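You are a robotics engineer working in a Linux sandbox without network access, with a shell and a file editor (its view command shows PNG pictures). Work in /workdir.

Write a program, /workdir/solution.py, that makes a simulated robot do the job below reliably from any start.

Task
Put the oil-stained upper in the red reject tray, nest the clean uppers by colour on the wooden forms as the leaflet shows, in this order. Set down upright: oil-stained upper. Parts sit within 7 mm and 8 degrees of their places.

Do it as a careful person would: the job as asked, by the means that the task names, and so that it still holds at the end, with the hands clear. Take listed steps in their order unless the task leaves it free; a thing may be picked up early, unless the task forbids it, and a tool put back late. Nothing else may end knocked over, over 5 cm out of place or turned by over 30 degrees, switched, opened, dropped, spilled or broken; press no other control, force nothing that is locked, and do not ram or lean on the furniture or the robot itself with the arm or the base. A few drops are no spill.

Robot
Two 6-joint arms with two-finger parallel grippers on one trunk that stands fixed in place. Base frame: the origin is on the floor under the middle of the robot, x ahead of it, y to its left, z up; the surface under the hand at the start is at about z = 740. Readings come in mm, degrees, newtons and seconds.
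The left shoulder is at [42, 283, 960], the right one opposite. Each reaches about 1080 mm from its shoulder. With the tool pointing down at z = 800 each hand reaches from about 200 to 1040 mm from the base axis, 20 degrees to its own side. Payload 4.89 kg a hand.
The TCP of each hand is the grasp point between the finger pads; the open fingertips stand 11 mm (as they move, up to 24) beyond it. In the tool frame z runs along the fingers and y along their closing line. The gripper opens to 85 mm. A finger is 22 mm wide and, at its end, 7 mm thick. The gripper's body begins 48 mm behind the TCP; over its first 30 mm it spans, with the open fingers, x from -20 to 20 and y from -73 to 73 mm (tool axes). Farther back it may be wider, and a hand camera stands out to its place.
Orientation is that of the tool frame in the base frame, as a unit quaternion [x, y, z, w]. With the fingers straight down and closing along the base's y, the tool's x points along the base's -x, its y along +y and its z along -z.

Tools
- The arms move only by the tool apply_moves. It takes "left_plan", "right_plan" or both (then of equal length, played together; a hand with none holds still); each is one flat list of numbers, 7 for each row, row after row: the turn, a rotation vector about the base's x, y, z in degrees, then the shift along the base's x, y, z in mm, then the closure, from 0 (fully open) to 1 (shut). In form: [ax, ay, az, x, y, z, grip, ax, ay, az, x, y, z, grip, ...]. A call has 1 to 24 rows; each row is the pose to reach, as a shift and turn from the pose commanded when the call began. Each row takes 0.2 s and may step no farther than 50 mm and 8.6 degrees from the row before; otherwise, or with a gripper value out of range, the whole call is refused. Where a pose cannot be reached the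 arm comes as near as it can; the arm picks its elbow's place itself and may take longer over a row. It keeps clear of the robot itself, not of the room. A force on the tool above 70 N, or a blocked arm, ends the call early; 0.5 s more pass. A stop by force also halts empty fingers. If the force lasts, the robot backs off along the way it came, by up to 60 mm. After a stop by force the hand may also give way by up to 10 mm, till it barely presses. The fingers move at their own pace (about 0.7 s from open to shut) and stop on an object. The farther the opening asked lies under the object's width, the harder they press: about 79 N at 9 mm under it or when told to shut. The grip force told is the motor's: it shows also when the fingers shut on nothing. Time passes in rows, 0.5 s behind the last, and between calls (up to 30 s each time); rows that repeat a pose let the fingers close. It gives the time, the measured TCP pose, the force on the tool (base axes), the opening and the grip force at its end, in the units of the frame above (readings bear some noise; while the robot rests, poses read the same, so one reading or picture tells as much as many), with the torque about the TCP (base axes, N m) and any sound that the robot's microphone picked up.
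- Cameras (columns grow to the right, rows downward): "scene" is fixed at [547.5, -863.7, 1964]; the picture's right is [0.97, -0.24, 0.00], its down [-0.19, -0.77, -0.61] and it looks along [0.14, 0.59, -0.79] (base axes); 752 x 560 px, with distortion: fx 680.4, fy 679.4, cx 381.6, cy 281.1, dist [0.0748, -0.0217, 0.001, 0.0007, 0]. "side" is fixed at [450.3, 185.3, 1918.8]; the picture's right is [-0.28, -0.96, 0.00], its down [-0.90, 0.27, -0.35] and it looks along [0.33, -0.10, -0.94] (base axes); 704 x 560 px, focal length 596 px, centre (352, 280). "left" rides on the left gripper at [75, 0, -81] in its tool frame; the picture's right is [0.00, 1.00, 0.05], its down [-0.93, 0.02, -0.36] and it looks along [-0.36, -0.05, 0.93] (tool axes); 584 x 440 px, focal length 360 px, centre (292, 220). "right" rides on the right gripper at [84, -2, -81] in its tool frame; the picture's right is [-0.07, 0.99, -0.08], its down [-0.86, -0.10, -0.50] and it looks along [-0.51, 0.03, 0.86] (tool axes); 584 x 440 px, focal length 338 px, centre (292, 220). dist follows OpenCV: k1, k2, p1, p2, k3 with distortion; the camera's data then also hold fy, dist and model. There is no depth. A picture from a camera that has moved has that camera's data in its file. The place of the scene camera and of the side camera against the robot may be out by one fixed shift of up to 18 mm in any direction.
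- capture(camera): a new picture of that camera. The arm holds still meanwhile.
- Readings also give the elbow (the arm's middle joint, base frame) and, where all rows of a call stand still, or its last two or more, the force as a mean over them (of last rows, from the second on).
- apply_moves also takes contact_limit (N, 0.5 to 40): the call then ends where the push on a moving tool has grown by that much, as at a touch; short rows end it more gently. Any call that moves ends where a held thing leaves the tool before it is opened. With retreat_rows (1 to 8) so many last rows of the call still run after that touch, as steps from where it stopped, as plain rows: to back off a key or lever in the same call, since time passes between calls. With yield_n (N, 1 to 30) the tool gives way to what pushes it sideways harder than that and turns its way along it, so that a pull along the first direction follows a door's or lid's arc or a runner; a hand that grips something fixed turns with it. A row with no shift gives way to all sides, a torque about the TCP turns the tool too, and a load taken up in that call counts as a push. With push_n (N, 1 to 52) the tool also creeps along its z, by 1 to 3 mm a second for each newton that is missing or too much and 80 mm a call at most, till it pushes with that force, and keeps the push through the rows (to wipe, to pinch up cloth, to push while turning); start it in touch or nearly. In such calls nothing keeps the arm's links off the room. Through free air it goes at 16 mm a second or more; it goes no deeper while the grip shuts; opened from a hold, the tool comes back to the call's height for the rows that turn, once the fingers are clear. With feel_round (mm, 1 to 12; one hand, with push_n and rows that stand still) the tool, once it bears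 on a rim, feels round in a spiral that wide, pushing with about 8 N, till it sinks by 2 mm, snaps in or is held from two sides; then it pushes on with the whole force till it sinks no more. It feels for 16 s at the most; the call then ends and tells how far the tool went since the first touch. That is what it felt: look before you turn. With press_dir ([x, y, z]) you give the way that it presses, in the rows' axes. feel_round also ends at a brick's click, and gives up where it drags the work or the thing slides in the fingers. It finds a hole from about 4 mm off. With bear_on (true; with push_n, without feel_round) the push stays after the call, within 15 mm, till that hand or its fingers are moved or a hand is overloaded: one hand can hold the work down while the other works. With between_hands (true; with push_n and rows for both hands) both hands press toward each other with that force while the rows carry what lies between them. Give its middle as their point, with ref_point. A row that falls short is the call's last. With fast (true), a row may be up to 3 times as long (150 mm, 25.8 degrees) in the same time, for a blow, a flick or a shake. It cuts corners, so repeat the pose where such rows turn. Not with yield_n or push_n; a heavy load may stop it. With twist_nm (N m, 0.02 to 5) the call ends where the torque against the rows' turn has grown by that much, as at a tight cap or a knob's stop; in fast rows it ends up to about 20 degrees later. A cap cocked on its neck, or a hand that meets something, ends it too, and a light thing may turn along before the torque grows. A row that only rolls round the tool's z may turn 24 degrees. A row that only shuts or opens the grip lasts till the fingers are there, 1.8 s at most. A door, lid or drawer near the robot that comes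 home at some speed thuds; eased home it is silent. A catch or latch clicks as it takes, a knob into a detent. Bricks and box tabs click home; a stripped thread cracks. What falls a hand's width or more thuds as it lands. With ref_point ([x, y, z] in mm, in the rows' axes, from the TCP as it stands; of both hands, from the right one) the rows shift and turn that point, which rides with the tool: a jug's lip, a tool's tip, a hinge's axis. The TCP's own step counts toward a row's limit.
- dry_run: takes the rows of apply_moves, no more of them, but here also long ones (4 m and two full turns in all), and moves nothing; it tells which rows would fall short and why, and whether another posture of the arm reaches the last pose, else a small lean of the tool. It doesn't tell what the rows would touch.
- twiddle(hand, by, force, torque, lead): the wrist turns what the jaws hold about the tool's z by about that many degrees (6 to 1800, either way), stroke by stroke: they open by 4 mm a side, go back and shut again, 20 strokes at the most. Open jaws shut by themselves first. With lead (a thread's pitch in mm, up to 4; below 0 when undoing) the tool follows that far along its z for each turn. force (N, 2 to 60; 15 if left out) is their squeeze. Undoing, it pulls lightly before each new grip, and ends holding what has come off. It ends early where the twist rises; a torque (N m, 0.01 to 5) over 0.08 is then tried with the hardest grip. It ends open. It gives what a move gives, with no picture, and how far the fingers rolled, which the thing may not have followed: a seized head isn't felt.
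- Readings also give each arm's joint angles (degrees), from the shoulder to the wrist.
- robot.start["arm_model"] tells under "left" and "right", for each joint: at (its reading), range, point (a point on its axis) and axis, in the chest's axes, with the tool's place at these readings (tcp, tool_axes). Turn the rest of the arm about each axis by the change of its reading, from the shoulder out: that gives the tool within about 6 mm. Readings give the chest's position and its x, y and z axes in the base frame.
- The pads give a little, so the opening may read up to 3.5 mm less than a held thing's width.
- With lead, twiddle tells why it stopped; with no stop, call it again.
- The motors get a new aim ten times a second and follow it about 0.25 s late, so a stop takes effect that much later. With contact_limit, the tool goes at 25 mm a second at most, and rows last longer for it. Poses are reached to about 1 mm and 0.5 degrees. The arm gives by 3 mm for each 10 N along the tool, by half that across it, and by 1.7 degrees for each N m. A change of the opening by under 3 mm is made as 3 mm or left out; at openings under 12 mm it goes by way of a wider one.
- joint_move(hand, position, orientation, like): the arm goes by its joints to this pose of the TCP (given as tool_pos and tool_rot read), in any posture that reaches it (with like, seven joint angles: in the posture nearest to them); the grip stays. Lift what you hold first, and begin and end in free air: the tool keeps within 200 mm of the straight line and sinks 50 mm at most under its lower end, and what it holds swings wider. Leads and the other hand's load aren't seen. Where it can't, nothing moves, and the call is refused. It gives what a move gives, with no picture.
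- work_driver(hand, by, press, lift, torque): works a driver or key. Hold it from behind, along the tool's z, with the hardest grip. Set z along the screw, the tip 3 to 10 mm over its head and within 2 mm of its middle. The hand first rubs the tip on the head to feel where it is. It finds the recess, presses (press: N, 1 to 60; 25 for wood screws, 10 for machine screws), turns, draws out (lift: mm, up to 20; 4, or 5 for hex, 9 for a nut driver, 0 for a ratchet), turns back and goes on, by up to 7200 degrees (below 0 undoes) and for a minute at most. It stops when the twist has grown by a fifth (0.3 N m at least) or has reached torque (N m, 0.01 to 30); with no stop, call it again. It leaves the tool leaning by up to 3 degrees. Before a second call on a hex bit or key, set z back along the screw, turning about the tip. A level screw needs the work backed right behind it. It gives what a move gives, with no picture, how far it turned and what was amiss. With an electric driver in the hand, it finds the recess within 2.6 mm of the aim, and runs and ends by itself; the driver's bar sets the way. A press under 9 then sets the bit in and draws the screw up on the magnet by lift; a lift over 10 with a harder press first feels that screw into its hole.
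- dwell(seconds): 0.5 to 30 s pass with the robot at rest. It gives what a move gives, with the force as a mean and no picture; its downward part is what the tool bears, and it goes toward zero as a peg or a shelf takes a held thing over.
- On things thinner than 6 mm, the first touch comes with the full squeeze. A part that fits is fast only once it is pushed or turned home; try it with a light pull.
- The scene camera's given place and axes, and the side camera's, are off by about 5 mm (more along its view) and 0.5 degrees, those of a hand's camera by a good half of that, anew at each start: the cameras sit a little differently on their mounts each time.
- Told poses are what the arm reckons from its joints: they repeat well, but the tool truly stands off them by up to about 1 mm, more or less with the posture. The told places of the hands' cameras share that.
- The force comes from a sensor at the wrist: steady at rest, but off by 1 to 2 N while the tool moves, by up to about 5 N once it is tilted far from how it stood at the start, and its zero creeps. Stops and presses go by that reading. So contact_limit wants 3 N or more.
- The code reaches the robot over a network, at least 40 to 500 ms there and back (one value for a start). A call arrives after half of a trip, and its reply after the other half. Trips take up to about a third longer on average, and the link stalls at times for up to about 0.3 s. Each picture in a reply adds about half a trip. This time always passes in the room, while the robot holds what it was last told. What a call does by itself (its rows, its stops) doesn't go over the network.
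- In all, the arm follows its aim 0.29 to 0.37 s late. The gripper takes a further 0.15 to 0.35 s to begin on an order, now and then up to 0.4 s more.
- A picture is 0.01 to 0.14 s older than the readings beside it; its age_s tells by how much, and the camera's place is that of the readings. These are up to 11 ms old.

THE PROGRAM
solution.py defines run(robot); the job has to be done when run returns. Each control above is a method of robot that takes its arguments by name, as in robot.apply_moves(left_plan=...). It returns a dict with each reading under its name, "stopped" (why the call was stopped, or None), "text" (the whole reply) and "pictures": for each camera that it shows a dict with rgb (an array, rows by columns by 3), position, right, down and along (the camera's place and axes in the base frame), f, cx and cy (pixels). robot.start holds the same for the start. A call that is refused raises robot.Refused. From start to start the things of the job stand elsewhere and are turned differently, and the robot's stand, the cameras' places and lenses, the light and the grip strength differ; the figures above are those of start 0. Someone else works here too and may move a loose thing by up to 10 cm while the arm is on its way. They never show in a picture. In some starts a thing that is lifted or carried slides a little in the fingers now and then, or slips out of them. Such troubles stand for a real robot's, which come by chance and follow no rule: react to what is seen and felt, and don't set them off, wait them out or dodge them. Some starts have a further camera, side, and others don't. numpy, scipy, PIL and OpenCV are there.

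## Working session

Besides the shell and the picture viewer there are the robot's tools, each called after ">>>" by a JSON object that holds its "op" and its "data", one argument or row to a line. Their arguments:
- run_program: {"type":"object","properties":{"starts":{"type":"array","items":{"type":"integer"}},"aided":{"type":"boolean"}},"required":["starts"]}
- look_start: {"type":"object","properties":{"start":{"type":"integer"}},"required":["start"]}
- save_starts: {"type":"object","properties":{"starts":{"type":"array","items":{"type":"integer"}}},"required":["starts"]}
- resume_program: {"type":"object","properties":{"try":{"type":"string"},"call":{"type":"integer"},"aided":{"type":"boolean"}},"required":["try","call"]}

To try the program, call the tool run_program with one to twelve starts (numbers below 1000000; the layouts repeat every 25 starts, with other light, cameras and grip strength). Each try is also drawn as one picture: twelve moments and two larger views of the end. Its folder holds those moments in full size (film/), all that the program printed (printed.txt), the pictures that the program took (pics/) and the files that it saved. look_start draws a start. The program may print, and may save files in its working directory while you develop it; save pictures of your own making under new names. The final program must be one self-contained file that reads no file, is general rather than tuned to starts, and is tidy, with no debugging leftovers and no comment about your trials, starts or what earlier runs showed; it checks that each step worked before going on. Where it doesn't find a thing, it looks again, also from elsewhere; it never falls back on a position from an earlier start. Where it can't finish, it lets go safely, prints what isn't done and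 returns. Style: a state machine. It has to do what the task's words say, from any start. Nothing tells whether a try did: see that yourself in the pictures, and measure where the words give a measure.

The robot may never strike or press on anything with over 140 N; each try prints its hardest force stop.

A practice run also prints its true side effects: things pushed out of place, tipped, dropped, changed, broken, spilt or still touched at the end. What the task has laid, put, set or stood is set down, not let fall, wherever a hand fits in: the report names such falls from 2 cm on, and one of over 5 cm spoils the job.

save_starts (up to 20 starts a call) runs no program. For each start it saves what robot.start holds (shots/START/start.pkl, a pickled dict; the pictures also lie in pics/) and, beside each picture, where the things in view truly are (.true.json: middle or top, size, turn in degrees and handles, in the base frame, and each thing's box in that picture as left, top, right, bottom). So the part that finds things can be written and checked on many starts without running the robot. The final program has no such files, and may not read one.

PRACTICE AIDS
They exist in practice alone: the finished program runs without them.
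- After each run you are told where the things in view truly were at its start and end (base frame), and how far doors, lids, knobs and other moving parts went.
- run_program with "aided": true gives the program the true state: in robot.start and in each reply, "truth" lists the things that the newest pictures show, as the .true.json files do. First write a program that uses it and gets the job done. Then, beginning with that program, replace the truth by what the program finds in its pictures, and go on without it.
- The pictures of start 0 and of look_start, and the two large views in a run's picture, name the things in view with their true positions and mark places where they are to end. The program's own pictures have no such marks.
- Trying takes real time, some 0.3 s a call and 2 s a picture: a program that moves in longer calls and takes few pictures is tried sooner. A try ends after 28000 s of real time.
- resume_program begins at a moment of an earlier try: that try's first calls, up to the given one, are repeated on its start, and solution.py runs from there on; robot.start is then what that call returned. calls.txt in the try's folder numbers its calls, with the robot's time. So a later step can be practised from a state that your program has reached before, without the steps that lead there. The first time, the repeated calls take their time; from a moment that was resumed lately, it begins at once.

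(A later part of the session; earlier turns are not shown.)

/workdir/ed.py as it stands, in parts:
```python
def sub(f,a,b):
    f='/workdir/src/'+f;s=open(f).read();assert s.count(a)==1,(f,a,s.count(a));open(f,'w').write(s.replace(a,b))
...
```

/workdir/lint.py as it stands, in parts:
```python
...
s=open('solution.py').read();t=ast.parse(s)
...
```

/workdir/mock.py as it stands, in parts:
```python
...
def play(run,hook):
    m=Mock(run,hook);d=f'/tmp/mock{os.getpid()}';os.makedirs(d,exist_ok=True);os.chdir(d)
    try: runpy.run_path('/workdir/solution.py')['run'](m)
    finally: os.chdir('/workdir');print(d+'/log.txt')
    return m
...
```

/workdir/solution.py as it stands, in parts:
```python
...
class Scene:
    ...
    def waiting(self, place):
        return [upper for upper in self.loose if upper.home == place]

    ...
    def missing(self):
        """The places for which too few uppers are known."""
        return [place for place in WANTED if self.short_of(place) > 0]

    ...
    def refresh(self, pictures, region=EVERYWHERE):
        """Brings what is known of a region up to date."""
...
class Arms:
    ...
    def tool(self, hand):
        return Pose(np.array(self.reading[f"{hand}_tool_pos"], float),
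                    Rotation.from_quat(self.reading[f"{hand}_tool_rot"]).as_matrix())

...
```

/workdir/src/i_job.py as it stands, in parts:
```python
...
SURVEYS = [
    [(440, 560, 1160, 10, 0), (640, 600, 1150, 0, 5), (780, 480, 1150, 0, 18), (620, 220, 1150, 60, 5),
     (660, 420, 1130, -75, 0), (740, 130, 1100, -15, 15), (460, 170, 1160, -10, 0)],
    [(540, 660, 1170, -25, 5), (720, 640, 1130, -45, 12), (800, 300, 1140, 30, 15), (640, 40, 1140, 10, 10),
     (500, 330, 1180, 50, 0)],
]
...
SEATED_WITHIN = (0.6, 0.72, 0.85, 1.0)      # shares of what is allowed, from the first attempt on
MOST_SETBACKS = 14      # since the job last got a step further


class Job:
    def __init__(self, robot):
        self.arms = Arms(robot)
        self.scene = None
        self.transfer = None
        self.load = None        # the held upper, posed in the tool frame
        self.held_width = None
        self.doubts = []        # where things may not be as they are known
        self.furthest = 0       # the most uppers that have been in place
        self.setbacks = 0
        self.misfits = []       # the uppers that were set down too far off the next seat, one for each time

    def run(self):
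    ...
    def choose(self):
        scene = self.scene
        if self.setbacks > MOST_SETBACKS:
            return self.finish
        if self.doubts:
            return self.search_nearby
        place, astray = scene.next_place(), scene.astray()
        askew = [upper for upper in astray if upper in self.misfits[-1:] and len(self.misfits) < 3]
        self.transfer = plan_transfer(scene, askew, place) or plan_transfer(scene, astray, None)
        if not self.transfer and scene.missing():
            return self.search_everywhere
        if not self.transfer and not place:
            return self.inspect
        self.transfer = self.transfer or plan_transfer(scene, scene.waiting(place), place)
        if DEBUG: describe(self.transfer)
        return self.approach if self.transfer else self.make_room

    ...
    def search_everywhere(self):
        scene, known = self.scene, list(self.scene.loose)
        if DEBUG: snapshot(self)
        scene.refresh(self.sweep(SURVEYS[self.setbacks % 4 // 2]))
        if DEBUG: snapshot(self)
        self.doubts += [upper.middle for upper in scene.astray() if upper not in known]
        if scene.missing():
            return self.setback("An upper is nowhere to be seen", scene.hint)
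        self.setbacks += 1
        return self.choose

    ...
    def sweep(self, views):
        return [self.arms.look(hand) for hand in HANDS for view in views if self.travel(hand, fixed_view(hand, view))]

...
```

View /workdir/runs/031_start368/film.png

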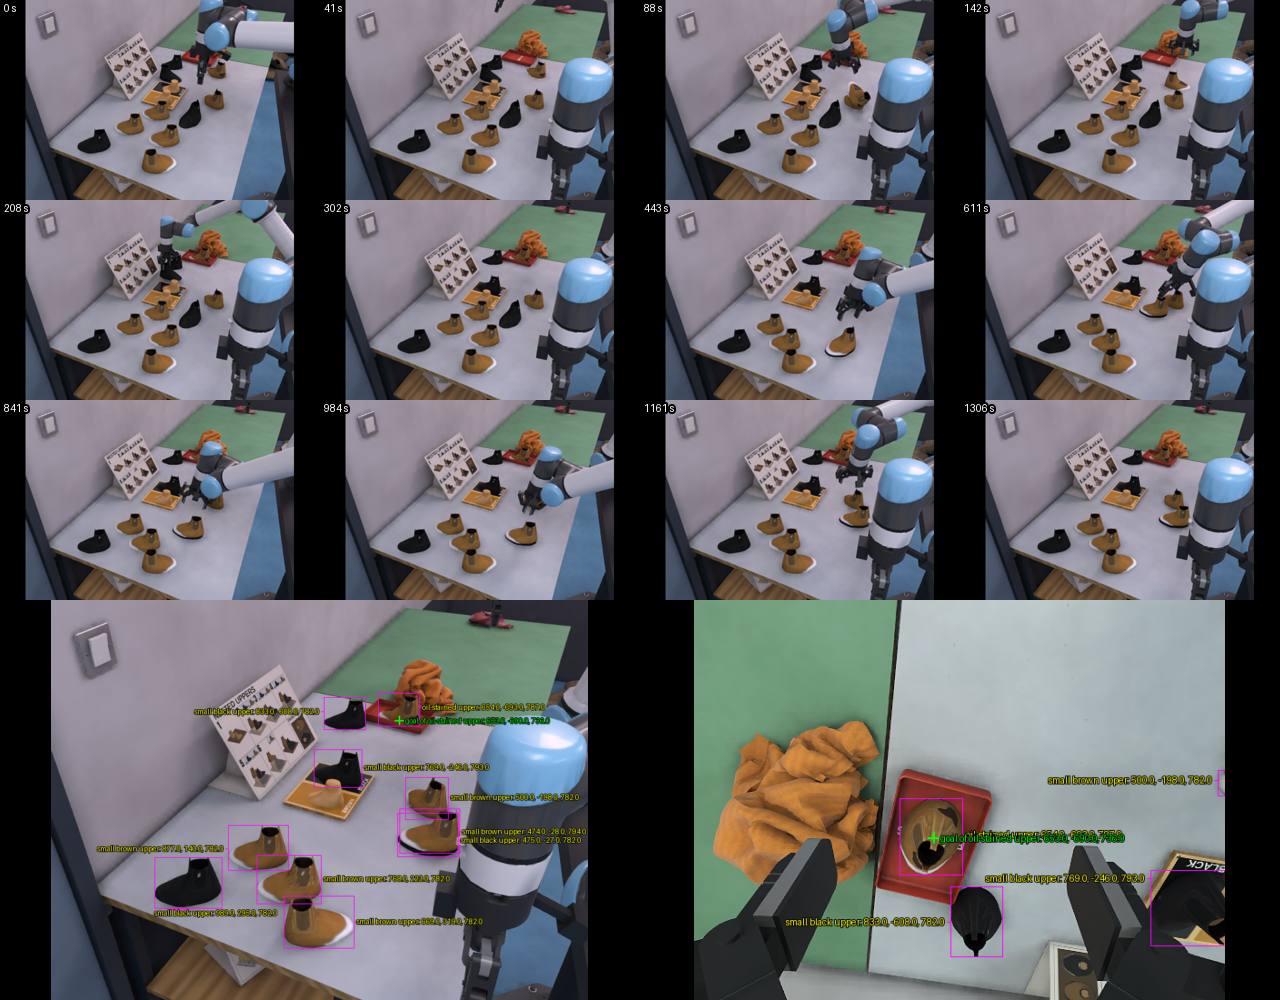

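```bash
cd /workdir && for s in 373 376 375; do echo == $s; grep -n "INJECT\|SETBACK\|plan " runs/031_start$s/log.txt | cut -c1-170 | head -32; done
```

```text
== 373
50:   plan tray [622. 135. 734.] -39 0 right 180 (0, 0, 'neck') -> tray [ 594. -636.  738.] -1 0
60:  INJECT over black 125
61:  SETBACK An upper slipped out of the fingers [837. -47. 911.]
103:   plan tray [801. -14. 785.] -10 72 right 90 (-50, 2, 'neck') -> None [678. 114. 734.] 90 0
132:   plan tray [670. 111. 734.] 94 0 right 180 (0, 0, 'neck') -> tray [ 594. -636.  738.] -1 0
154:   plan black [831.  10. 734.] -28 0 right 165 (0, 0, 'neck') -> black [ 762. -239.  745.] -7 0
164:  INJECT over form 90
165:  SETBACK An upper slipped out of the fingers [ 791. -286.  875.]
178:   plan black [ 743. -318.  742.] 2 9 right 90 (0, 0, 'neck') -> None [ 444. -204.  734.] -135 0
185:  SETBACK The grip did not hold [ 742. -326.  791.]
196:   plan black [ 742. -319.  742.] 3 9 right -90 (0, 24, 'tab faces') -> None [ 444. -204.  734.] 135 0
220:   plan black [ 566. -477.  734.] -24 0 right 0 (0, 0, 'neck') -> black [ 762. -239.  745.] -7 0
239:   plan brown [569. -89. 734.] 162 0 right 180 (0, 0, 'neck') -> brown [ 777. -122.  745.] -7 0
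258:   plan black [ 445. -203.  734.] 135 0 right 165 (0, 0, 'neck') -> black [ 759. -239.  757.] -7 2
277:   plan brown [ 587. -308.  734.] 111 0 right 180 (0, 0, 'neck') -> brown [ 774. -122.  757.] -7 2
296:   plan black [839. 326. 734.] -64 0 left 180 (-30, 0, 'neck') -> black [ 756. -238.  769.] -7 5
306:  INJECT over brown 125
307:  SETBACK An upper slipped out of the fingers [660. 352. 908.]
461:  SETBACK An upper is nowhere to be seen [630. 288. 802.]
531:  SETBACK An upper is nowhere to be seen [ 726. -408.  814.]
612:  SETBACK An upper is nowhere to be seen [ 750. -120.  838.]
731:   plan black [ 767. -209.  772.] -4 106 right -90 (80, 23, 'tab faces') -> None [ 564. -108.  734.] 0 0
737:  SETBACK The fingers did not get the upper [ 757. -256.  759.]
815:  SETBACK An upper is nowhere to be seen [642. 288. 802.]
887:  SETBACK An upper is nowhere to be seen [ 750. -120.  838.]
1046:  SETBACK An upper is nowhere to be seen [642. 288. 802.]
1118:  SETBACK An upper is nowhere to be seen [642. 288. 802.]
1192:  SETBACK An upper is nowhere to be seen [1098.  384.  754.]
1262:  SETBACK An upper is nowhere to be seen [1098.  384.  754.]
1330:  SETBACK An upper is nowhere to be seen [642. 288. 802.]
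== 376
52:   plan tray [1032. -338.  738.] 19 0 right 180 (-15, 0, 'neck') -> tray [ 844. -515.  742.] 5 0
62:  INJECT over brown 125
63:  SETBACK An upper slipped out of the fingers [ 785. -305.  914.]
78:   plan tray [ 663. -371.  738.] -17 0 right 165 (0, 0, 'neck') -> tray [ 844. -515.  742.] -175 0
100:   plan black [581.  21. 738.] -80 0 left 180 (-15, 0, 'neck') -> black [865. -77. 751.] 12 0
110:  INJECT over black 125
111:  SETBACK An upper slipped out of the fingers [849. 489. 915.]
198:  SETBACK An upper is nowhere to be seen [822. 336. 818.]
284:  SETBACK An upper is nowhere to be seen [ 834. -324.  830.]
365:  SETBACK An upper is nowhere to be seen [ 834. -324.  830.]
450:  SETBACK An upper is nowhere to be seen [822. 336. 818.]
540:  SETBACK An upper is nowhere to be seen [822. 336. 818.]
626:  SETBACK An upper is nowhere to be seen [ 834. -324.  830.]
707:  SETBACK An upper is nowhere to be seen [ 834. -324.  830.]
794:  SETBACK An upper is nowhere to be seen [822. 336. 818.]
884:  SETBACK An upper is nowhere to be seen [ 834. -324.  818.]
965:  SETBACK An upper is nowhere to be seen [ 834. -324.  830.]
1048:  SETBACK An upper is nowhere to be seen [ 834. -324.  830.]
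1133:  SETBACK An upper is nowhere to be seen [822. 336. 818.]
1225:  SETBACK An upper is nowhere to be seen [822. 336. 818.]
1311:  SETBACK An upper is nowhere to be seen [ 834. -324.  830.]
== 375
50:   plan tray [1049. -220.  741.] -165 0 right 180 (45, 0, 'neck') -> tray [ 884. -442.  745.] -170 0
60:  INJECT over form 90
61:  SETBACK An upper slipped out of the fingers [795. 130. 882.]
112:  SETBACK No hand can get at the next upper [1095.  -72.  799.]
201:  SETBACK An upper is nowhere to be seen [678. 624. 761.]
273:  SETBACK An upper is nowhere to be seen [954. -36. 905.]
313:   plan tray [779. 138. 795.] 165 132 right -167 (180, 7, 'rim') -> None [516.  67. 793.] 50 132
318:  SETBACK The fingers did not get the upper [812. 154. 762.]
369:   plan tray [786.  92. 781.] -149 34 left 180 (0, 0, 'neck') -> None [516.  30. 741.] 0 0
392:   plan tray [515.  31. 741.] 1 0 right 180 (0, 0, 'neck') -> tray [ 883. -442.  745.] 10 0
414:   plan black [616. 322. 741.] -176 0 left 180 (-15, 0, 'neck') -> black [858. -10. 753.] 15 0
433:   plan brown [628. 151. 741.] 103 0 left 180 (0, 0, 'neck') -> brown [828. 101. 753.] 15 0
443:  INJECT over black 125
444:  SETBACK An upper slipped out of the fingers [847.   2. 915.]
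483:   plan brown [857. -12. 763.] 15 2 left 180 (-15, 0, 'neck') -> None [612.  84. 741.] 0 0
506:   plan brown [824. 310. 741.] -175 0 left 180 (0, 0, 'neck') -> brown [828. 101. 753.] 15 0
525:   plan black [613. 489. 741.] 74 0 left 180 (-15, 0, 'neck') -> black [855. -11. 764.] 15 2
535:  INJECT over black 125
536:  SETBACK An upper slipped out of the fingers [800. -37. 915.]
581:   plan black [651.  26. 784.] -131 108 right -75 (-95, 14, 'neck') -> None [585. 279. 786.] -134 108
605:   plan black [587. 285. 784.] -136 107 left -90 (-70, 14, 'neck') -> None [498. 372. 741.] 45 0
628:   plan black [ 707. -302.  741.] 170 0 right 165 (-15, 0, 'neck') -> black [855. -11. 764.] 15 2
647:   plan brown [610.  88. 741.] 1 0 left 180 (0, 0, 'neck') -> brown [825. 101. 764.] 15 2
666:   plan black [895. 442. 741.] 7 0 left 165 (-15, 0, 'neck') -> black [852. -11. 776.] 15 5
676:  INJECT over black 90
677:  SETBACK An upper slipped out of the fingers [929.  50. 879.]
691:   plan brown [820. 107. 763.] 22 3 left 180 (0, 0, 'neck') -> None [774. 264. 741.] 45 0
715:   plan black [937.  66. 757.] 2 5 left 180 (-15, 0, 'neck') -> None [612.  78. 741.] 0 0
738:   plan brown [824. 108. 752.] 23 1 left 180 (0, 0, 'neck') -> None [600. 240. 741.] 45 0
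762:   plan brown [775. 264. 741.] 44 0 left 180 (0, 0, 'neck') -> brown [828. 101. 753.] 15 0
781:   plan brown [601. 239. 741.] 45 0 left 180 (0, 0, 'neck') -> brown [825. 101. 764.] 15 2
800:   plan black [613.  78. 741.] 0 0 left 180 (-15, 0, 'neck') -> black [852. -11. 776.] 15 5
```

View /workdir/runs/031_start376/film.png

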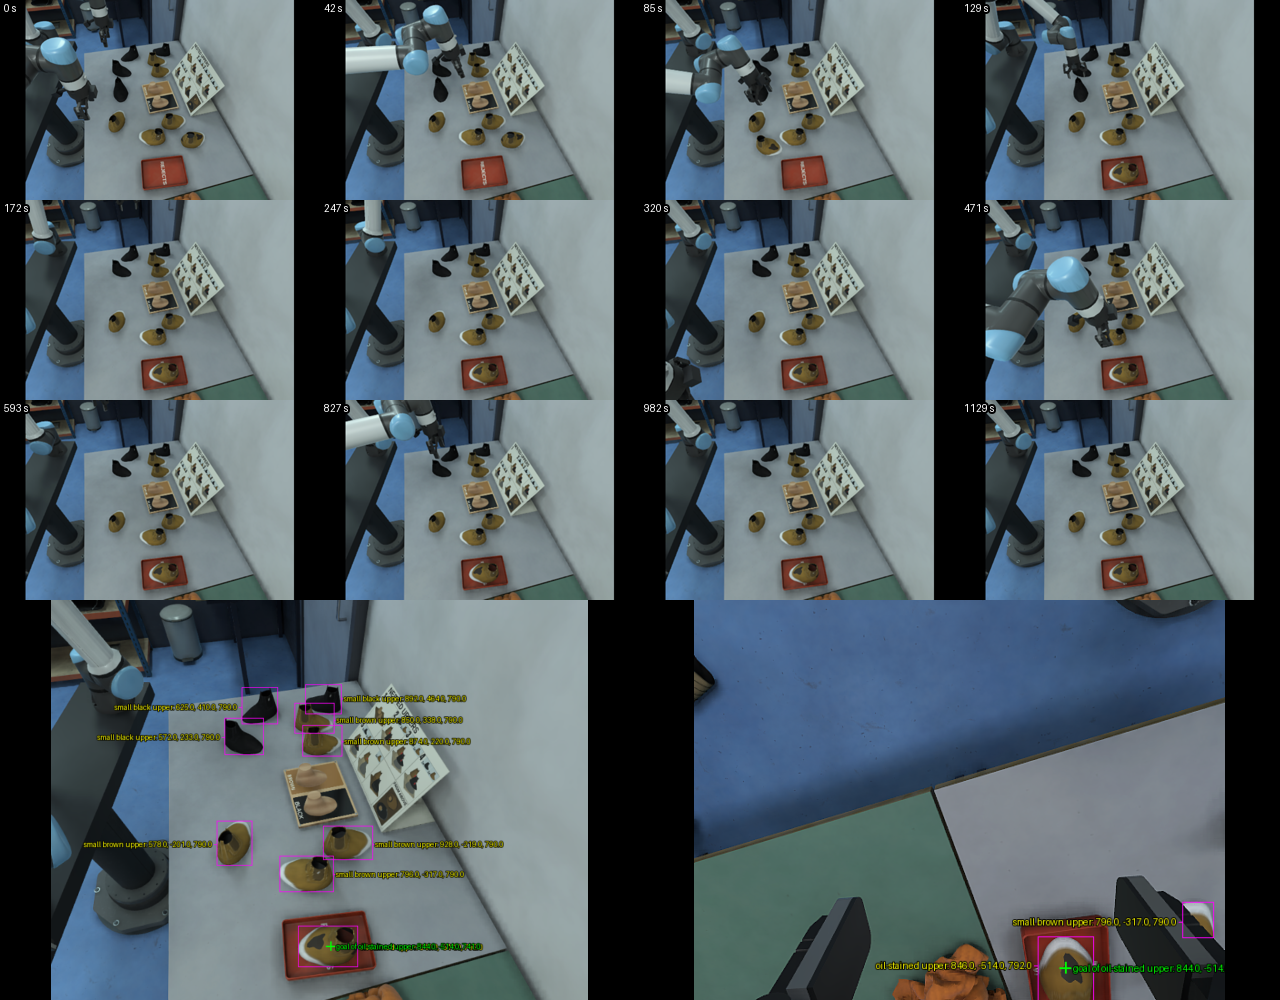

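```bash
cd /workdir && cat > w.py <<'EOF'
from ed import *
sub('i_job.py','''MOST_SETBACKS = 14      # since the job last got a step further
''','''MOST_SETBACKS = 14      # since the job last got a step further
MOST_SEARCHES = 4       # of the whole table for a missing upper, before the job goes on with the others
''')
sub('i_job.py','''        self.setbacks = 0
        self.misfits''','''        self.setbacks = 0
        self.searches = 0
        self.misfits''')
sub('i_job.py','''        if not self.transfer and scene.missing():
            return self.search_everywhere
''','''        if not scene.missing():
            self.searches = 0
        elif not self.transfer and (self.searches < MOST_SEARCHES or not scene.waiting(place)):
            return self.search_everywhere
''')
sub('i_job.py','''        scene.refresh(self.sweep(SURVEYS[self.setbacks % 4 // 2]))
''','''        scene.refresh(self.sweep(SURVEYS[self.setbacks % 4 // 2]))
        self.searches += 1
''')
EOF
python w.py && python build.py final && python lint.py && sed -n '/^class Job/,/def approach/p' solution.py && cat > w.py <<'EOF'
import mock,numpy as np
n=[0]
def hook(s,h):
    if h in s.held and s.held[h][0].kind=='black' and not n[0] and s.tool[h].pos[2]>s.S.table+150:
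        n[0]=1;u=s.held.pop(h)[0];s.S.loose.remove(u);return 'left the tool'
m=mock.play(304,hook);print(m.t)
EOF
timeout 560 python w.py
```

```text
1906 lines
UNDEFINED error 1588
UNUSED local template_scores score 631
UNUSED local template_scores score 635
UNUSED arg straight_ways hand
class Job:
    def __init__(self, robot):
        self.arms = Arms(robot)
        self.scene = None
        self.transfer = None
        self.load = None        # the held upper, posed in the tool frame
        self.held_width = None
        self.doubts = []        # where things may not be as they are known
        self.furthest = 0       # the most uppers that have been in place
        self.setbacks = 0
        self.searches = 0
        self.misfits = []       # the uppers that were set down too far off the next seat, one for each time

    def run(self):
        state = self.survey
        while state:
            try:
                state = state()
            except Exception as error:
                print(f"The step {state.__name__} failed: {error!r}.")
                last_resorts = {self.recover: self.finish, self.finish: self.report, self.report: None}
                state = last_resorts.get(state, self.recover)

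    # --- States ---

    def survey(self):
        pictures = []
        for views in SURVEYS:
            pictures += self.sweep(views)
            self.scene = read_scene(pictures, self.arms.mounts) or self.scene
            if self.scene and not self.scene.missing():
                break
        return self.choose if self.scene else self.finish

    def choose(self):
        scene = self.scene
        if self.setbacks > MOST_SETBACKS:
            return self.finish
        if self.doubts:
            return self.search_nearby
        place, astray = scene.next_place(), scene.astray()
        askew = [upper for upper in astray if upper in self.misfits[-1:] and len(self.misfits) < 3]
        self.transfer = plan_transfer(scene, askew, place) or plan_transfer(scene, astray, None)
        if not scene.missing():
            self.searches = 0
        elif not self.transfer and (self.searches < MOST_SEARCHES or not scene.waiting(place)):
            return self.search_everywhere
        if not self.transfer and not place:
            return self.inspect
        self.transfer = self.transfer or plan_transfer(scene, scene.waiting(place), place)
        return self.approach if self.transfer else self.make_room

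    def make_room(self):
        """No upper that is due can be taken, so one of their neighbours is moved aside."""
        scene = self.scene
        due = scene.waiting(scene.next_place())
        neighbours = [other for other in scene.loose if any(
            0 < np.linalg.norm(other.middle - upper.neck) < 190 for upper in due)]
        self.transfer = plan_transfer(scene, neighbours, None)
        self.setback("No hand can get at the next upper", due[0].middle)
        return self.approach if self.transfer else self.choose if self.setbacks < 4 else self.finish

    def approach(self):
An upper slipped out of the fingers.
An upper is nowhere to be seen.
An upper is nowhere to be seen.
An upper is nowhere to be seen.
An upper is nowhere to be seen.
An upper is nowhere to be seen.
An upper is nowhere to be seen.
An upper is nowhere to be seen.
An upper is nowhere to be seen.
An upper is nowhere to be seen.
An upper is nowhere to be seen.
An upper is nowhere to be seen.
An upper is nowhere to be seen.
An upper is nowhere to be seen.
An upper is nowhere to be seen.
An upper is nowhere to be seen.
An upper is nowhere to be seen.
An upper is nowhere to be seen.
An upper is nowhere to be seen.
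An upper is nowhere to be seen.
Not done: 1 of the 4 clean black uppers are not nested on their form.
/tmp/mock6756/log.txt
837.8000000000535
```

>>> {"op": "run_program", "data": {
  "starts": [1000,1001,1002,1003,1004,1005,1006,1007,1008,1009,1010,1011]
}}

```text
start 1000: the program ran to its end; ended at 693 s after 297 calls; force stops 0; side effects: none; picture: runs/032_start1000/film.png
truly, at the start (base frame, mm): oil-stained upper middle [1049.0, -221.0, 791.0], turned -165.0 degrees; red reject tray top [884.0, -442.0, 744.0], turned 100.0 degrees; small brown upper middle [623.0, -96.0, 789.0], turned -127.0 degrees; small brown upper middle [844.0, 218.0, 789.0], turned -178.0 degrees; small brown upper middle [886.0, -136.0, 789.0], turned 8.0 degrees; small brown upper middle [627.0, 151.0, 789.0], turned 103.0 degrees; small brown upper middle [836.0, 575.0, 789.0], turned 148.0 degrees; small black upper middle [896.0, 443.0, 789.0], turned 7.0 degrees; small black upper middle [613.0, 489.0, 789.0], turned 74.0 degrees; small black upper middle [616.0, 321.0, 789.0], turned -176.0 degrees; small black upper middle [708.0, -303.0, 789.0], turned 170.0 degrees
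truly, at the end (base frame, mm): oil-stained upper middle [884.0, -442.0, 794.0], turned 10.0 degrees; red reject tray top [883.0, -443.0, 744.0], turned 100.0 degrees; small brown upper middle [827.0, 100.0, 823.0], turned 14.0 degrees; small brown upper middle [829.0, 102.0, 800.0], turned 15.0 degrees; small brown upper middle [826.0, 100.0, 846.0], turned 15.0 degrees; small brown upper middle [828.0, 101.0, 811.0], turned 14.0 degrees; small brown upper middle [826.0, 100.0, 834.0], turned 14.0 degrees; small black upper middle [856.0, -11.0, 835.0], turned 14.0 degrees; small black upper middle [857.0, -10.0, 812.0], turned 15.0 degrees; small black upper middle [858.0, -9.0, 800.0], turned 16.0 degrees; small black upper middle [856.0, -10.0, 823.0], turned 15.0 degrees
truly, parts that move: light switch rocker turns from -7 (shut) to 7 (open) degrees: 7 at the start, 7 to 7 on the way, 7 at the end
An upper slipped out of the fingers.
The grip did not hold.
An upper slipped out of the fingers.
Done: the oil-stained upper stands in the reject tray and the clean uppers are nested by colour.

start 1001: the program ran to its end; ended at 499 s after 232 calls; force stops 0; side effects: none; picture: runs/032_start1001/film.png
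truly, at the start (base frame, mm): oil-stained upper middle [1032.0, -338.0, 788.0], turned 18.0 degrees; red reject tray top [844.0, -514.0, 741.0], turned 95.0 degrees; small brown upper middle [791.0, -317.0, 790.0], turned 168.0 degrees; small brown upper middle [874.0, 220.0, 790.0], turned 15.0 degrees; small brown upper middle [928.0, -219.0, 790.0], turned 13.0 degrees; small brown upper middle [850.0, 338.0, 790.0], turned -2.0 degrees; small brown upper middle [578.0, -201.0, 790.0], turned 76.0 degrees; small black upper middle [891.0, 465.0, 790.0], turned 155.0 degrees; small black upper middle [625.0, 410.0, 790.0], turned -150.0 degrees; small black upper middle [572.0, 233.0, 790.0], turned -26.0 degrees; small black upper middle [581.0, 21.0, 790.0], turned -80.0 degrees
truly, at the end (base frame, mm): oil-stained upper middle [844.0, -516.0, 792.0], turned 5.0 degrees; red reject tray top [844.0, -514.0, 741.0], turned 95.0 degrees; small brown upper middle [837.0, 44.0, 839.0], turned 11.0 degrees; small brown upper middle [839.0, 45.0, 802.0], turned 12.0 degrees; small brown upper middle [837.0, 43.0, 851.0], turned 10.0 degrees; small brown upper middle [837.0, 44.0, 826.0], turned 11.0 degrees; small brown upper middle [838.0, 45.0, 814.0], turned 12.0 degrees; small black upper middle [862.0, -78.0, 839.0], turned 10.0 degrees; small black upper middle [863.0, -77.0, 826.0], turned 11.0 degrees; small black upper middle [864.0, -76.0, 814.0], turned 12.0 degrees; small black upper middle [865.0, -75.0, 802.0], turned 13.0 degrees
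Done: the oil-stained upper stands in the reject tray and the clean uppers are nested by colour.

start 1002: the program ran to its end; ended at 585 s after 276 calls; force stops 0; side effects: none; picture: runs/032_start1002/film.png
truly, at the start (base frame, mm): oil-stained upper middle [642.0, -423.0, 787.0], turned -3.0 degrees; red reject tray top [646.0, -604.0, 740.0], turned 80.0 degrees; small brown upper middle [636.0, 82.0, 787.0], turned 20.0 degrees; small brown upper middle [718.0, 378.0, 787.0], turned 111.0 degrees; small brown upper middle [798.0, -328.0, 787.0], turned -19.0 degrees; small brown upper middle [797.0, -493.0, 787.0], turned 168.0 degrees; small brown upper middle [769.0, 234.0, 787.0], turned -23.0 degrees; small black upper middle [996.0, 325.0, 787.0], turned -171.0 degrees; small black upper middle [945.0, 204.0, 787.0], turned -4.0 degrees; small black upper middle [847.0, 86.0, 787.0], turned 157.0 degrees; small black upper middle [589.0, -248.0, 787.0], turned 177.0 degrees; red reject tray middle [646.0, -604.0, 750.0], turned -100.0 degrees
truly, at the end (base frame, mm): oil-stained upper middle [646.0, -603.0, 791.0], turned -11.0 degrees; red reject tray top [646.0, -604.0, 740.0], turned 80.0 degrees; small brown upper middle [811.0, -66.0, 799.0], turned -7.0 degrees; small brown upper middle [808.0, -67.0, 835.0], turned -9.0 degrees; small brown upper middle [809.0, -67.0, 823.0], turned -9.0 degrees; small brown upper middle [810.0, -66.0, 811.0], turned -8.0 degrees; small brown upper middle [808.0, -67.0, 847.0], turned -9.0 degrees; small black upper middle [794.0, -187.0, 835.0], turned -9.0 degrees; small black upper middle [795.0, -186.0, 811.0], turned -8.0 degrees; small black upper middle [794.0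, -186.0, 823.0], turned -8.0 degrees; small black upper middle [796.0, -186.0, 799.0], turned -7.0 degrees; orange t-shirt middle [635.0, -812.0, 779.0], its own corners (two of the hem, then the upper outer ends) [[641.0, -718.0, 739.0], [653.0, -825.0, 737.0], [520.0, -714.0, 748.0], [704.0, -753.0, 737.0]], the middle of its top edge [588.0, -917.0, 740.0], 12% lying open
truly, parts that move: light switch rocker turns from -7 (shut) to 7 (open) degrees: 7 at the start, 7 to 7 on the way, 7 at the end
The upper is not where it was.
An upper slipped out of the fingers.
Done: the oil-stained upper stands in the reject tray and the clean uppers are nested by colour.

start 1003: the program ran to its end; ended at 708 s after 301 calls; force stops 0; side effects: none; picture: runs/032_start1003/film.png
truly, at the start (base frame, mm): oil-stained upper middle [520.0, 67.0, 800.0], turned 8.0 degrees; red reject tray top [878.0, -444.0, 753.0], turned 100.0 degrees; small brown upper middle [795.0, 242.0, 801.0], turned 45.0 degrees; small brown upper middle [601.0, 536.0, 801.0], turned 17.0 degrees; small brown upper middle [928.0, -150.0, 801.0], turned 3.0 degrees; small brown upper middle [952.0, -272.0, 801.0], turned 23.0 degrees; small brown upper middle [779.0, 571.0, 801.0], turned 97.0 degrees; small black upper middle [715.0, -180.0, 801.0], turned -1.0 degrees; small black upper middle [774.0, -316.0, 801.0], turned 2.0 degrees; small black upper middle [506.0, 329.0, 801.0], turned -19.0 degrees; small black upper middle [800.0, 409.0, 801.0], turned 30.0 degrees
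truly, at the end (base frame, mm): oil-stained upper middle [878.0, -443.0, 804.0], turned 11.0 degrees; red reject tray top [878.0, -444.0, 753.0], turned 100.0 degrees; small brown upper middle [813.0, 119.0, 813.0], turned 13.0 degrees; small brown upper middle [812.0, 117.0, 851.0], turned 11.0 degrees; small brown upper middle [811.0, 118.0, 838.0], turned 12.0 degrees; small brown upper middle [812.0, 118.0, 865.0], turned 13.0 degrees; small brown upper middle [813.0, 118.0, 826.0], turned 12.0 degrees; small black upper middle [844.0, 1.0, 813.0], turned 15.0 degrees; small black upper middle [842.0, -1.0, 839.0], turned 13.0 degrees; small black upper middle [842.0, -2.0, 853.0], turned 12.0 degrees; small black upper middle [843.0, 0.0, 826.0], turned 14.0 degrees
An upper slipped out of the fingers.
An upper slipped out of the fingers.
The upper sits off its place.
Done: the oil-stained upper stands in the reject tray and the clean uppers are nested by colour.

start 1004: the program ran to its end; ended at 496 s after 215 calls; force stops 0; side effects: none; picture: runs/032_start1004/film.png
truly, at the start (base frame, mm): oil-stained upper middle [541.0, 171.0, 784.0], turned 30.0 degrees; red reject tray top [756.0, -566.0, 736.0], turned 95.0 degrees; small brown upper middle [831.0, 260.0, 781.0], turned 169.0 degrees; small brown upper middle [592.0, 407.0, 781.0], turned 49.0 degrees; small brown upper middle [822.0, -397.0, 781.0], turned -16.0 degrees; small brown upper middle [796.0, 119.0, 781.0], turned 41.0 degrees; small brown upper middle [573.0, -93.0, 781.0], turned 138.0 degrees; small black upper middle [778.0, -254.0, 781.0], turned 0.0 degrees; small black upper middle [596.0, -402.0, 781.0], turned 159.0 degrees; small black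 upper middle [794.0, 427.0, 781.0], turned 15.0 degrees; small black upper middle [531.0, -283.0, 781.0], turned 31.0 degrees; red reject tray middle [756.0, -566.0, 747.0], turned -85.0 degrees
truly, at the end (base frame, mm): oil-stained upper middle [755.0, -565.0, 788.0], turned -175.0 degrees; red reject tray top [756.0, -566.0, 736.0], turned 95.0 degrees; small brown upper middle [770.0, -32.0, 816.0], turned 0.0 degrees; small brown upper middle [769.0, -32.0, 827.0], turned 0.0 degrees; small brown upper middle [770.0, -32.0, 840.0], turned -1.0 degrees; small brown upper middle [772.0, -31.0, 793.0], turned 1.0 degrees; small brown upper middle [771.0, -32.0, 804.0], turned 0.0 degrees; small black upper middle [777.0, -148.0, 793.0], turned 1.0 degrees; small black upper middle [776.0, -148.0, 805.0], turned 0.0 degrees; small black upper middle [774.0, -149.0, 828.0], turned -1.0 degrees; small black upper middle [775.0, -149.0, 816.0], turned 0.0 degrees
truly, parts that move: light switch rocker turns from -7 (shut) to 7 (open) degrees: 7 at the start, 7 to 7 on the way, 7 at the end
Done: the oil-stained upper stands in the reject tray and the clean uppers are nested by colour.

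start 1005: the program ran to its end; ended at 546 s after 227 calls; force stops 0; side effects: none; picture: runs/032_start1005/film.png
truly, at the start (base frame, mm): oil-stained upper middle [831.0, 583.0, 798.0], turned 124.0 degrees; red reject tray top [731.0, -417.0, 751.0], turned 105.0 degrees; small brown upper middle [907.0, -109.0, 797.0], turned 12.0 degrees; small brown upper middle [525.0, 519.0, 797.0], turned 160.0 degrees; small brown upper middle [705.0, -118.0, 797.0], turned 26.0 degrees; small brown upper middle [978.0, -304.0, 797.0], turned 19.0 degrees; small brown upper middle [818.0, 276.0, 797.0], turned 26.0 degrees; small black upper middle [590.0, 172.0, 797.0], turned -144.0 degrees; small black upper middle [836.0, 443.0, 797.0], turned -176.0 degrees; small black upper middle [570.0, 359.0, 797.0], turned -3.0 degrees; small black upper middle [746.0, -265.0, 797.0], turned -179.0 degrees; red reject tray middle [731.0, -417.0, 762.0], turned -75.0 degrees
truly, at the end (base frame, mm): oil-stained upper middle [730.0, -417.0, 802.0], turned 16.0 degrees; red reject tray top [731.0, -417.0, 751.0], turned 105.0 degrees; small brown upper middle [823.0, 132.0, 855.0], turned 6.0 degrees; small brown upper middle [823.0, 133.0, 832.0], turned 6.0 degrees; small brown upper middle [824.0, 133.0, 820.0], turned 6.0 degrees; small brown upper middle [823.0, 132.0, 843.0], turned 6.0 degrees; small brown upper middle [826.0, 133.0, 808.0], turned 7.0 degrees; small black upper middle [841.0, 17.0, 808.0], turned 7.0 degrees; small black upper middle [839.0, 16.0, 820.0], turned 6.0 degrees; small black upper middle [838.0, 16.0, 844.0], turned 6.0 degrees; small black upper middle [838.0, 16.0, 832.0], turned 6.0 degrees
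truly, parts that move: light switch rocker turns from -7 (shut) to 7 (open) degrees: 7 at the start, 7 to 7 on the way, 7 at the end
Done: the oil-stained upper stands in the reject tray and the clean uppers are nested by colour.

start 1006: the program ran to its end; ended at 560 s after 224 calls; force stops 0; side effects: none; picture: runs/032_start1006/film.png
truly, at the start (base frame, mm): oil-stained upper middle [685.0, -273.0, 791.0], turned 29.0 degrees; red reject tray top [849.0, -441.0, 744.0], turned 99.0 degrees; small brown upper middle [670.0, 104.0, 792.0], turned -26.0 degrees; small brown upper middle [714.0, 565.0, 792.0], turned 146.0 degrees; small brown upper middle [952.0, -152.0, 792.0], turned -9.0 degrees; small brown upper middle [963.0, 214.0, 792.0], turned 13.0 degrees; small brown upper middle [892.0, 569.0, 792.0], turned -121.0 degrees; small black upper middle [632.0, -58.0, 792.0], turned 172.0 degrees; small black upper middle [968.0, 390.0, 792.0], turned 8.0 degrees; small black upper middle [678.0, 410.0, 792.0], turned -34.0 degrees; small black upper middle [944.0, -274.0, 792.0], turned -5.0 degrees; red reject tray middle [849.0, -441.0, 755.0], turned -81.0 degrees
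truly, at the end (base frame, mm): oil-stained upper middle [849.0, -440.0, 794.0], turned 9.0 degrees; red reject tray top [849.0, -441.0, 744.0], turned 99.0 degrees; small brown upper middle [921.0, 101.0, 816.0], turned 2.0 degrees; small brown upper middle [920.0, 101.0, 828.0], turned 2.0 degrees; small brown upper middle [920.0, 100.0, 840.0], turned 1.0 degrees; small brown upper middle [923.0, 101.0, 804.0], turned 2.0 degrees; small brown upper middle [920.0, 101.0, 852.0], turned 2.0 degrees; small black upper middle [928.0, -20.0, 816.0], turned 2.0 degrees; small black upper middle [926.0, -20.0, 840.0], turned 2.0 degrees; small black upper middle [927.0, -20.0, 828.0], turned 2.0 degrees; small black upper middle [930.0, -20.0, 804.0], turned 2.0 degrees
truly, parts that move: light switch rocker turns from -7 (shut) to 7 (open) degrees: 7 at the start, 7 to 7 on the way, 7 at the end
Done: the oil-stained upper stands in the reject tray and the clean uppers are nested by colour.

start 1007: the program ran to its end; ended at 554 s after 259 calls; force stops 0; side effects: none; picture: runs/032_start1007/film.png
truly, at the start (base frame, mm): oil-stained upper middle [648.0, 227.0, 797.0], turned 92.0 degrees; red reject tray top [830.0, -675.0, 750.0], turned 71.0 degrees; small brown upper middle [712.0, 36.0, 797.0], turned -77.0 degrees; small brown upper middle [808.0, 152.0, 797.0], turned -12.0 degrees; small brown upper middle [887.0, -424.0, 797.0], turned -4.0 degrees; small brown upper middle [1001.0, 147.0, 797.0], turned -5.0 degrees; small brown upper middle [1115.0, 263.0, 797.0], turned -24.0 degrees; small black upper middle [702.0, -512.0, 797.0], turned 176.0 degrees; small black upper middle [636.0, -224.0, 797.0], turned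 116.0 degrees; small black upper middle [901.0, 18.0, 797.0], turned 7.0 degrees; small black upper middle [885.0, -550.0, 797.0], turned -23.0 degrees
truly, at the end (base frame, mm): oil-stained upper middle [829.0, -674.0, 801.0], turned 162.0 degrees; red reject tray top [830.0, -675.0, 750.0], turned 71.0 degrees; small brown upper middle [892.0, -129.0, 808.0], turned -7.0 degrees; small brown upper middle [892.0, -129.0, 821.0], turned -8.0 degrees; small brown upper middle [891.0, -129.0, 833.0], turned -9.0 degrees; small brown upper middle [889.0, -129.0, 857.0], turned -8.0 degrees; small brown upper middle [890.0, -129.0, 845.0], turned -7.0 degrees; small black upper middle [873.0, -247.0, 846.0], turned -8.0 degrees; small black upper middle [876.0, -248.0, 808.0], turned -9.0 degrees; small black upper middle [873.0, -248.0, 833.0], turned -10.0 degrees; small black upper middle [875.0, -248.0, 821.0], turned -9.0 degrees
The upper is not where it was.
Done: the oil-stained upper stands in the reject tray and the clean uppers are nested by colour.

start 1008: the program ran to its end; ended at 508 s after 244 calls; force stops 0; side effects: none; picture: runs/032_start1008/film.png
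truly, at the start (base frame, mm): oil-stained upper middle [877.0, -48.0, 780.0], turned -168.0 degrees; red reject tray top [796.0, -352.0, 735.0], turned 91.0 degrees; small brown upper middle [638.0, 373.0, 779.0], turned -110.0 degrees; small brown upper middle [929.0, -166.0, 779.0], turned 24.0 degrees; small brown upper middle [591.0, 179.0, 779.0], turned 21.0 degrees; small brown upper middle [907.0, 453.0, 779.0], turned 19.0 degrees; small brown upper middle [846.0, 303.0, 779.0], turned 169.0 degrees; small black upper middle [707.0, -51.0, 779.0], turned 123.0 degrees; small black upper middle [1005.0, 649.0, 779.0], turned 115.0 degrees; small black upper middle [656.0, -204.0, 779.0], turned 19.0 degrees; small black upper middle [746.0, 655.0, 779.0], turned 178.0 degrees
truly, at the end (base frame, mm): oil-stained upper middle [795.0, -352.0, 784.0], turned -179.0 degrees; red reject tray top [796.0, -352.0, 735.0], turned 91.0 degrees; small brown upper middle [826.0, 188.0, 814.0], turned 2.0 degrees; small brown upper middle [825.0, 187.0, 837.0], turned 2.0 degrees; small brown upper middle [827.0, 188.0, 802.0], turned 3.0 degrees; small brown upper middle [825.0, 188.0, 825.0], turned 2.0 degrees; small brown upper middle [828.0, 189.0, 791.0], turned 4.0 degrees; small black upper middle [835.0, 75.0, 791.0], turned 5.0 degrees; small black upper middle [832.0, 73.0, 826.0], turned 2.0 degrees; small black upper middle [834.0, 74.0, 803.0], turned 4.0 degrees; small black upper middle [833.0, 74.0, 814.0], turned 3.0 degrees
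truly, parts that move: light switch rocker turns from -7 (shut) to 7 (open) degrees: 7 at the start, 7 to 7 on the way, 7 at the end
An upper slipped out of the fingers.
An upper slipped out of the fingers.
Done: the oil-stained upper stands in the reject tray and the clean uppers are nested by colour.

start 1009: the program ran to its end; ended at 558 s after 265 calls; force stops 0; side effects: none; picture: runs/032_start1009/film.png
truly, at the start (base frame, mm): oil-stained upper middle [560.0, -274.0, 782.0], turned -32.0 degrees; red reject tray top [706.0, -459.0, 735.0], turned 99.0 degrees; small brown upper middle [550.0, 144.0, 781.0], turned 20.0 degrees; small brown upper middle [908.0, -288.0, 781.0], turned -4.0 degrees; small brown upper middle [820.0, -153.0, 781.0], turned -134.0 degrees; small brown upper middle [981.0, 383.0, 781.0], turned 1.0 degrees; small brown upper middle [974.0, 508.0, 781.0], turned 11.0 degrees; small black upper middle [540.0, 561.0, 781.0], turned -168.0 degrees; small black upper middle [746.0, 210.0, 781.0], turned -16.0 degrees; small black upper middle [556.0, 335.0, 781.0], turned 95.0 degrees; small black upper middle [493.0, -12.0, 781.0], turned -48.0 degrees; red reject tray middle [706.0, -459.0, 746.0], turned -81.0 degrees
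truly, at the end (base frame, mm): oil-stained upper middle [705.0, -456.0, 785.0], turned 10.0 degrees; small brown upper middle [776.0, 97.0, 792.0], turned 0.0 degrees; small brown upper middle [774.0, 96.0, 840.0], turned -1.0 degrees; small brown upper middle [774.0, 96.0, 816.0], turned -2.0 degrees; small brown upper middle [775.0, 97.0, 804.0], turned -1.0 degrees; small brown upper middle [773.0, 96.0, 827.0], turned -2.0 degrees; small black upper middle [774.0, -22.0, 828.0], turned -1.0 degrees; small black upper middle [776.0, -22.0, 804.0], turned 0.0 degrees; small black upper middle [775.0, -22.0, 816.0], turned -1.0 degrees; small black upper middle [777.0, -21.0, 792.0], turned 1.0 degrees
The grip did not hold.
The grip did not hold.
Done: the oil-stained upper stands in the reject tray and the clean uppers are nested by colour.

start 1010: the program ran to its end; ended at 592 s after 235 calls; force stops 0; side effects: none; picture: runs/032_start1010/film.png
truly, at the start (base frame, mm): oil-stained upper middle [742.0, 294.0, 794.0], turned -113.0 degrees; red reject tray top [614.0, -650.0, 747.0], turned 89.0 degrees; small brown upper middle [493.0, -117.0, 795.0], turned -159.0 degrees; small brown upper middle [820.0, -538.0, 795.0], turned 172.0 degrees; small brown upper middle [609.0, 161.0, 795.0], turned 2.0 degrees; small brown upper middle [581.0, -494.0, 795.0], turned -9.0 degrees; small brown upper middle [878.0, 288.0, 795.0], turned 74.0 degrees; small black upper middle [498.0, -334.0, 795.0], turned -97.0 degrees; small black upper middle [812.0, 10.0, 795.0], turned -18.0 degrees; small black upper middle [747.0, -362.0, 795.0], turned -14.0 degrees; small black upper middle [881.0, 128.0, 795.0], turned -20.0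 degrees; nesting leaflet middle [982.0, -220.0, 873.0], turned -99.0 degrees
truly, at the end (base frame, mm): oil-stained upper middle [614.0, -649.0, 798.0], turned -2.0 degrees; red reject tray top [614.0, -650.0, 747.0], turned 89.0 degrees; small brown upper middle [753.0, -122.0, 807.0], turned -8.0 degrees; small brown upper middle [750.0, -123.0, 831.0], turned -10.0 degrees; small brown upper middle [751.0, -123.0, 819.0], turned -9.0 degrees; small brown upper middle [750.0, -123.0, 856.0], turned -10.0 degrees; small brown upper middle [750.0, -123.0, 843.0], turned -10.0 degrees; small black upper middle [735.0, -244.0, 807.0], turned -8.0 degrees; small black upper middle [733.0, -243.0, 832.0], turned -7.0 degrees; small black upper middle [734.0, -245.0, 819.0], turned -9.0 degrees; small black upper middle [733.0, -243.0, 845.0], turned -6.0 degrees; red reject tray middle [614.0, -650.0, 758.0], turned -91.0 degrees; orange t-shirt middle [570.0, -867.0, 787.0], its own corners (two of the hem, then the upper outer ends) [[576.0, -773.0, 747.0], [587.0, -881.0, 745.0], [455.0, -768.0, 756.0], [639.0, -808.0, 745.0]], the middle of its top edge [522.0, -972.0, 748.0], 12% lying open
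The upper is not where it was.
Done: the oil-stained upper stands in the reject tray and the clean uppers are nested by colour.

start 1011: the program ran to its end; ended at 609 s after 271 calls; force stops 0; side effects: none; picture: runs/032_start1011/film.png
truly, at the start (base frame, mm): oil-stained upper middle [930.0, 467.0, 789.0], turned -11.0 degrees; red reject tray top [812.0, -378.0, 743.0], turned 119.0 degrees; small brown upper middle [684.0, -13.0, 791.0], turned -20.0 degrees; small brown upper middle [613.0, 241.0, 791.0], turned -39.0 degrees; small brown upper middle [889.0, -89.0, 791.0], turned -169.0 degrees; small brown upper middle [808.0, 300.0, 791.0], turned -5.0 degrees; small brown upper middle [781.0, 587.0, 791.0], turned 113.0 degrees; small black upper middle [702.0, -225.0, 791.0], turned 169.0 degrees; small black upper middle [587.0, 584.0, 791.0], turned 33.0 degrees; small black upper middle [669.0, 417.0, 791.0], turned 14.0 degrees; small black upper middle [1059.0, -213.0, 791.0], turned 4.0 degrees
truly, at the end (base frame, mm): oil-stained upper middle [813.0, -378.0, 793.0], turned 31.0 degrees; red reject tray top [812.0, -378.0, 743.0], turned 119.0 degrees; small brown upper middle [837.0, 168.0, 828.0], turned 7.0 degrees; small brown upper middle [839.0, 170.0, 803.0], turned 8.0 degrees; small brown upper middle [836.0, 168.0, 853.0], turned 7.0 degrees; small brown upper middle [838.0, 169.0, 816.0], turned 8.0 degrees; small brown upper middle [836.0, 168.0, 840.0], turned 7.0 degrees; small black upper middle [856.0, 49.0, 803.0], turned 8.0 degrees; small black upper middle [854.0, 48.0, 828.0], turned 7.0 degrees; small black upper middle [855.0, 48.0, 816.0], turned 7.0 degrees; small black upper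 middle [854.0, 47.0, 841.0], turned 7.0 degrees
truly, parts that move: light switch rocker turns from -7 (shut) to 7 (open) degrees: 7 at the start, 7 to 7 on the way, 7 at the end
An upper slipped out of the fingers.
Done: the oil-stained upper stands in the reject tray and the clean uppers are nested by colour.
```

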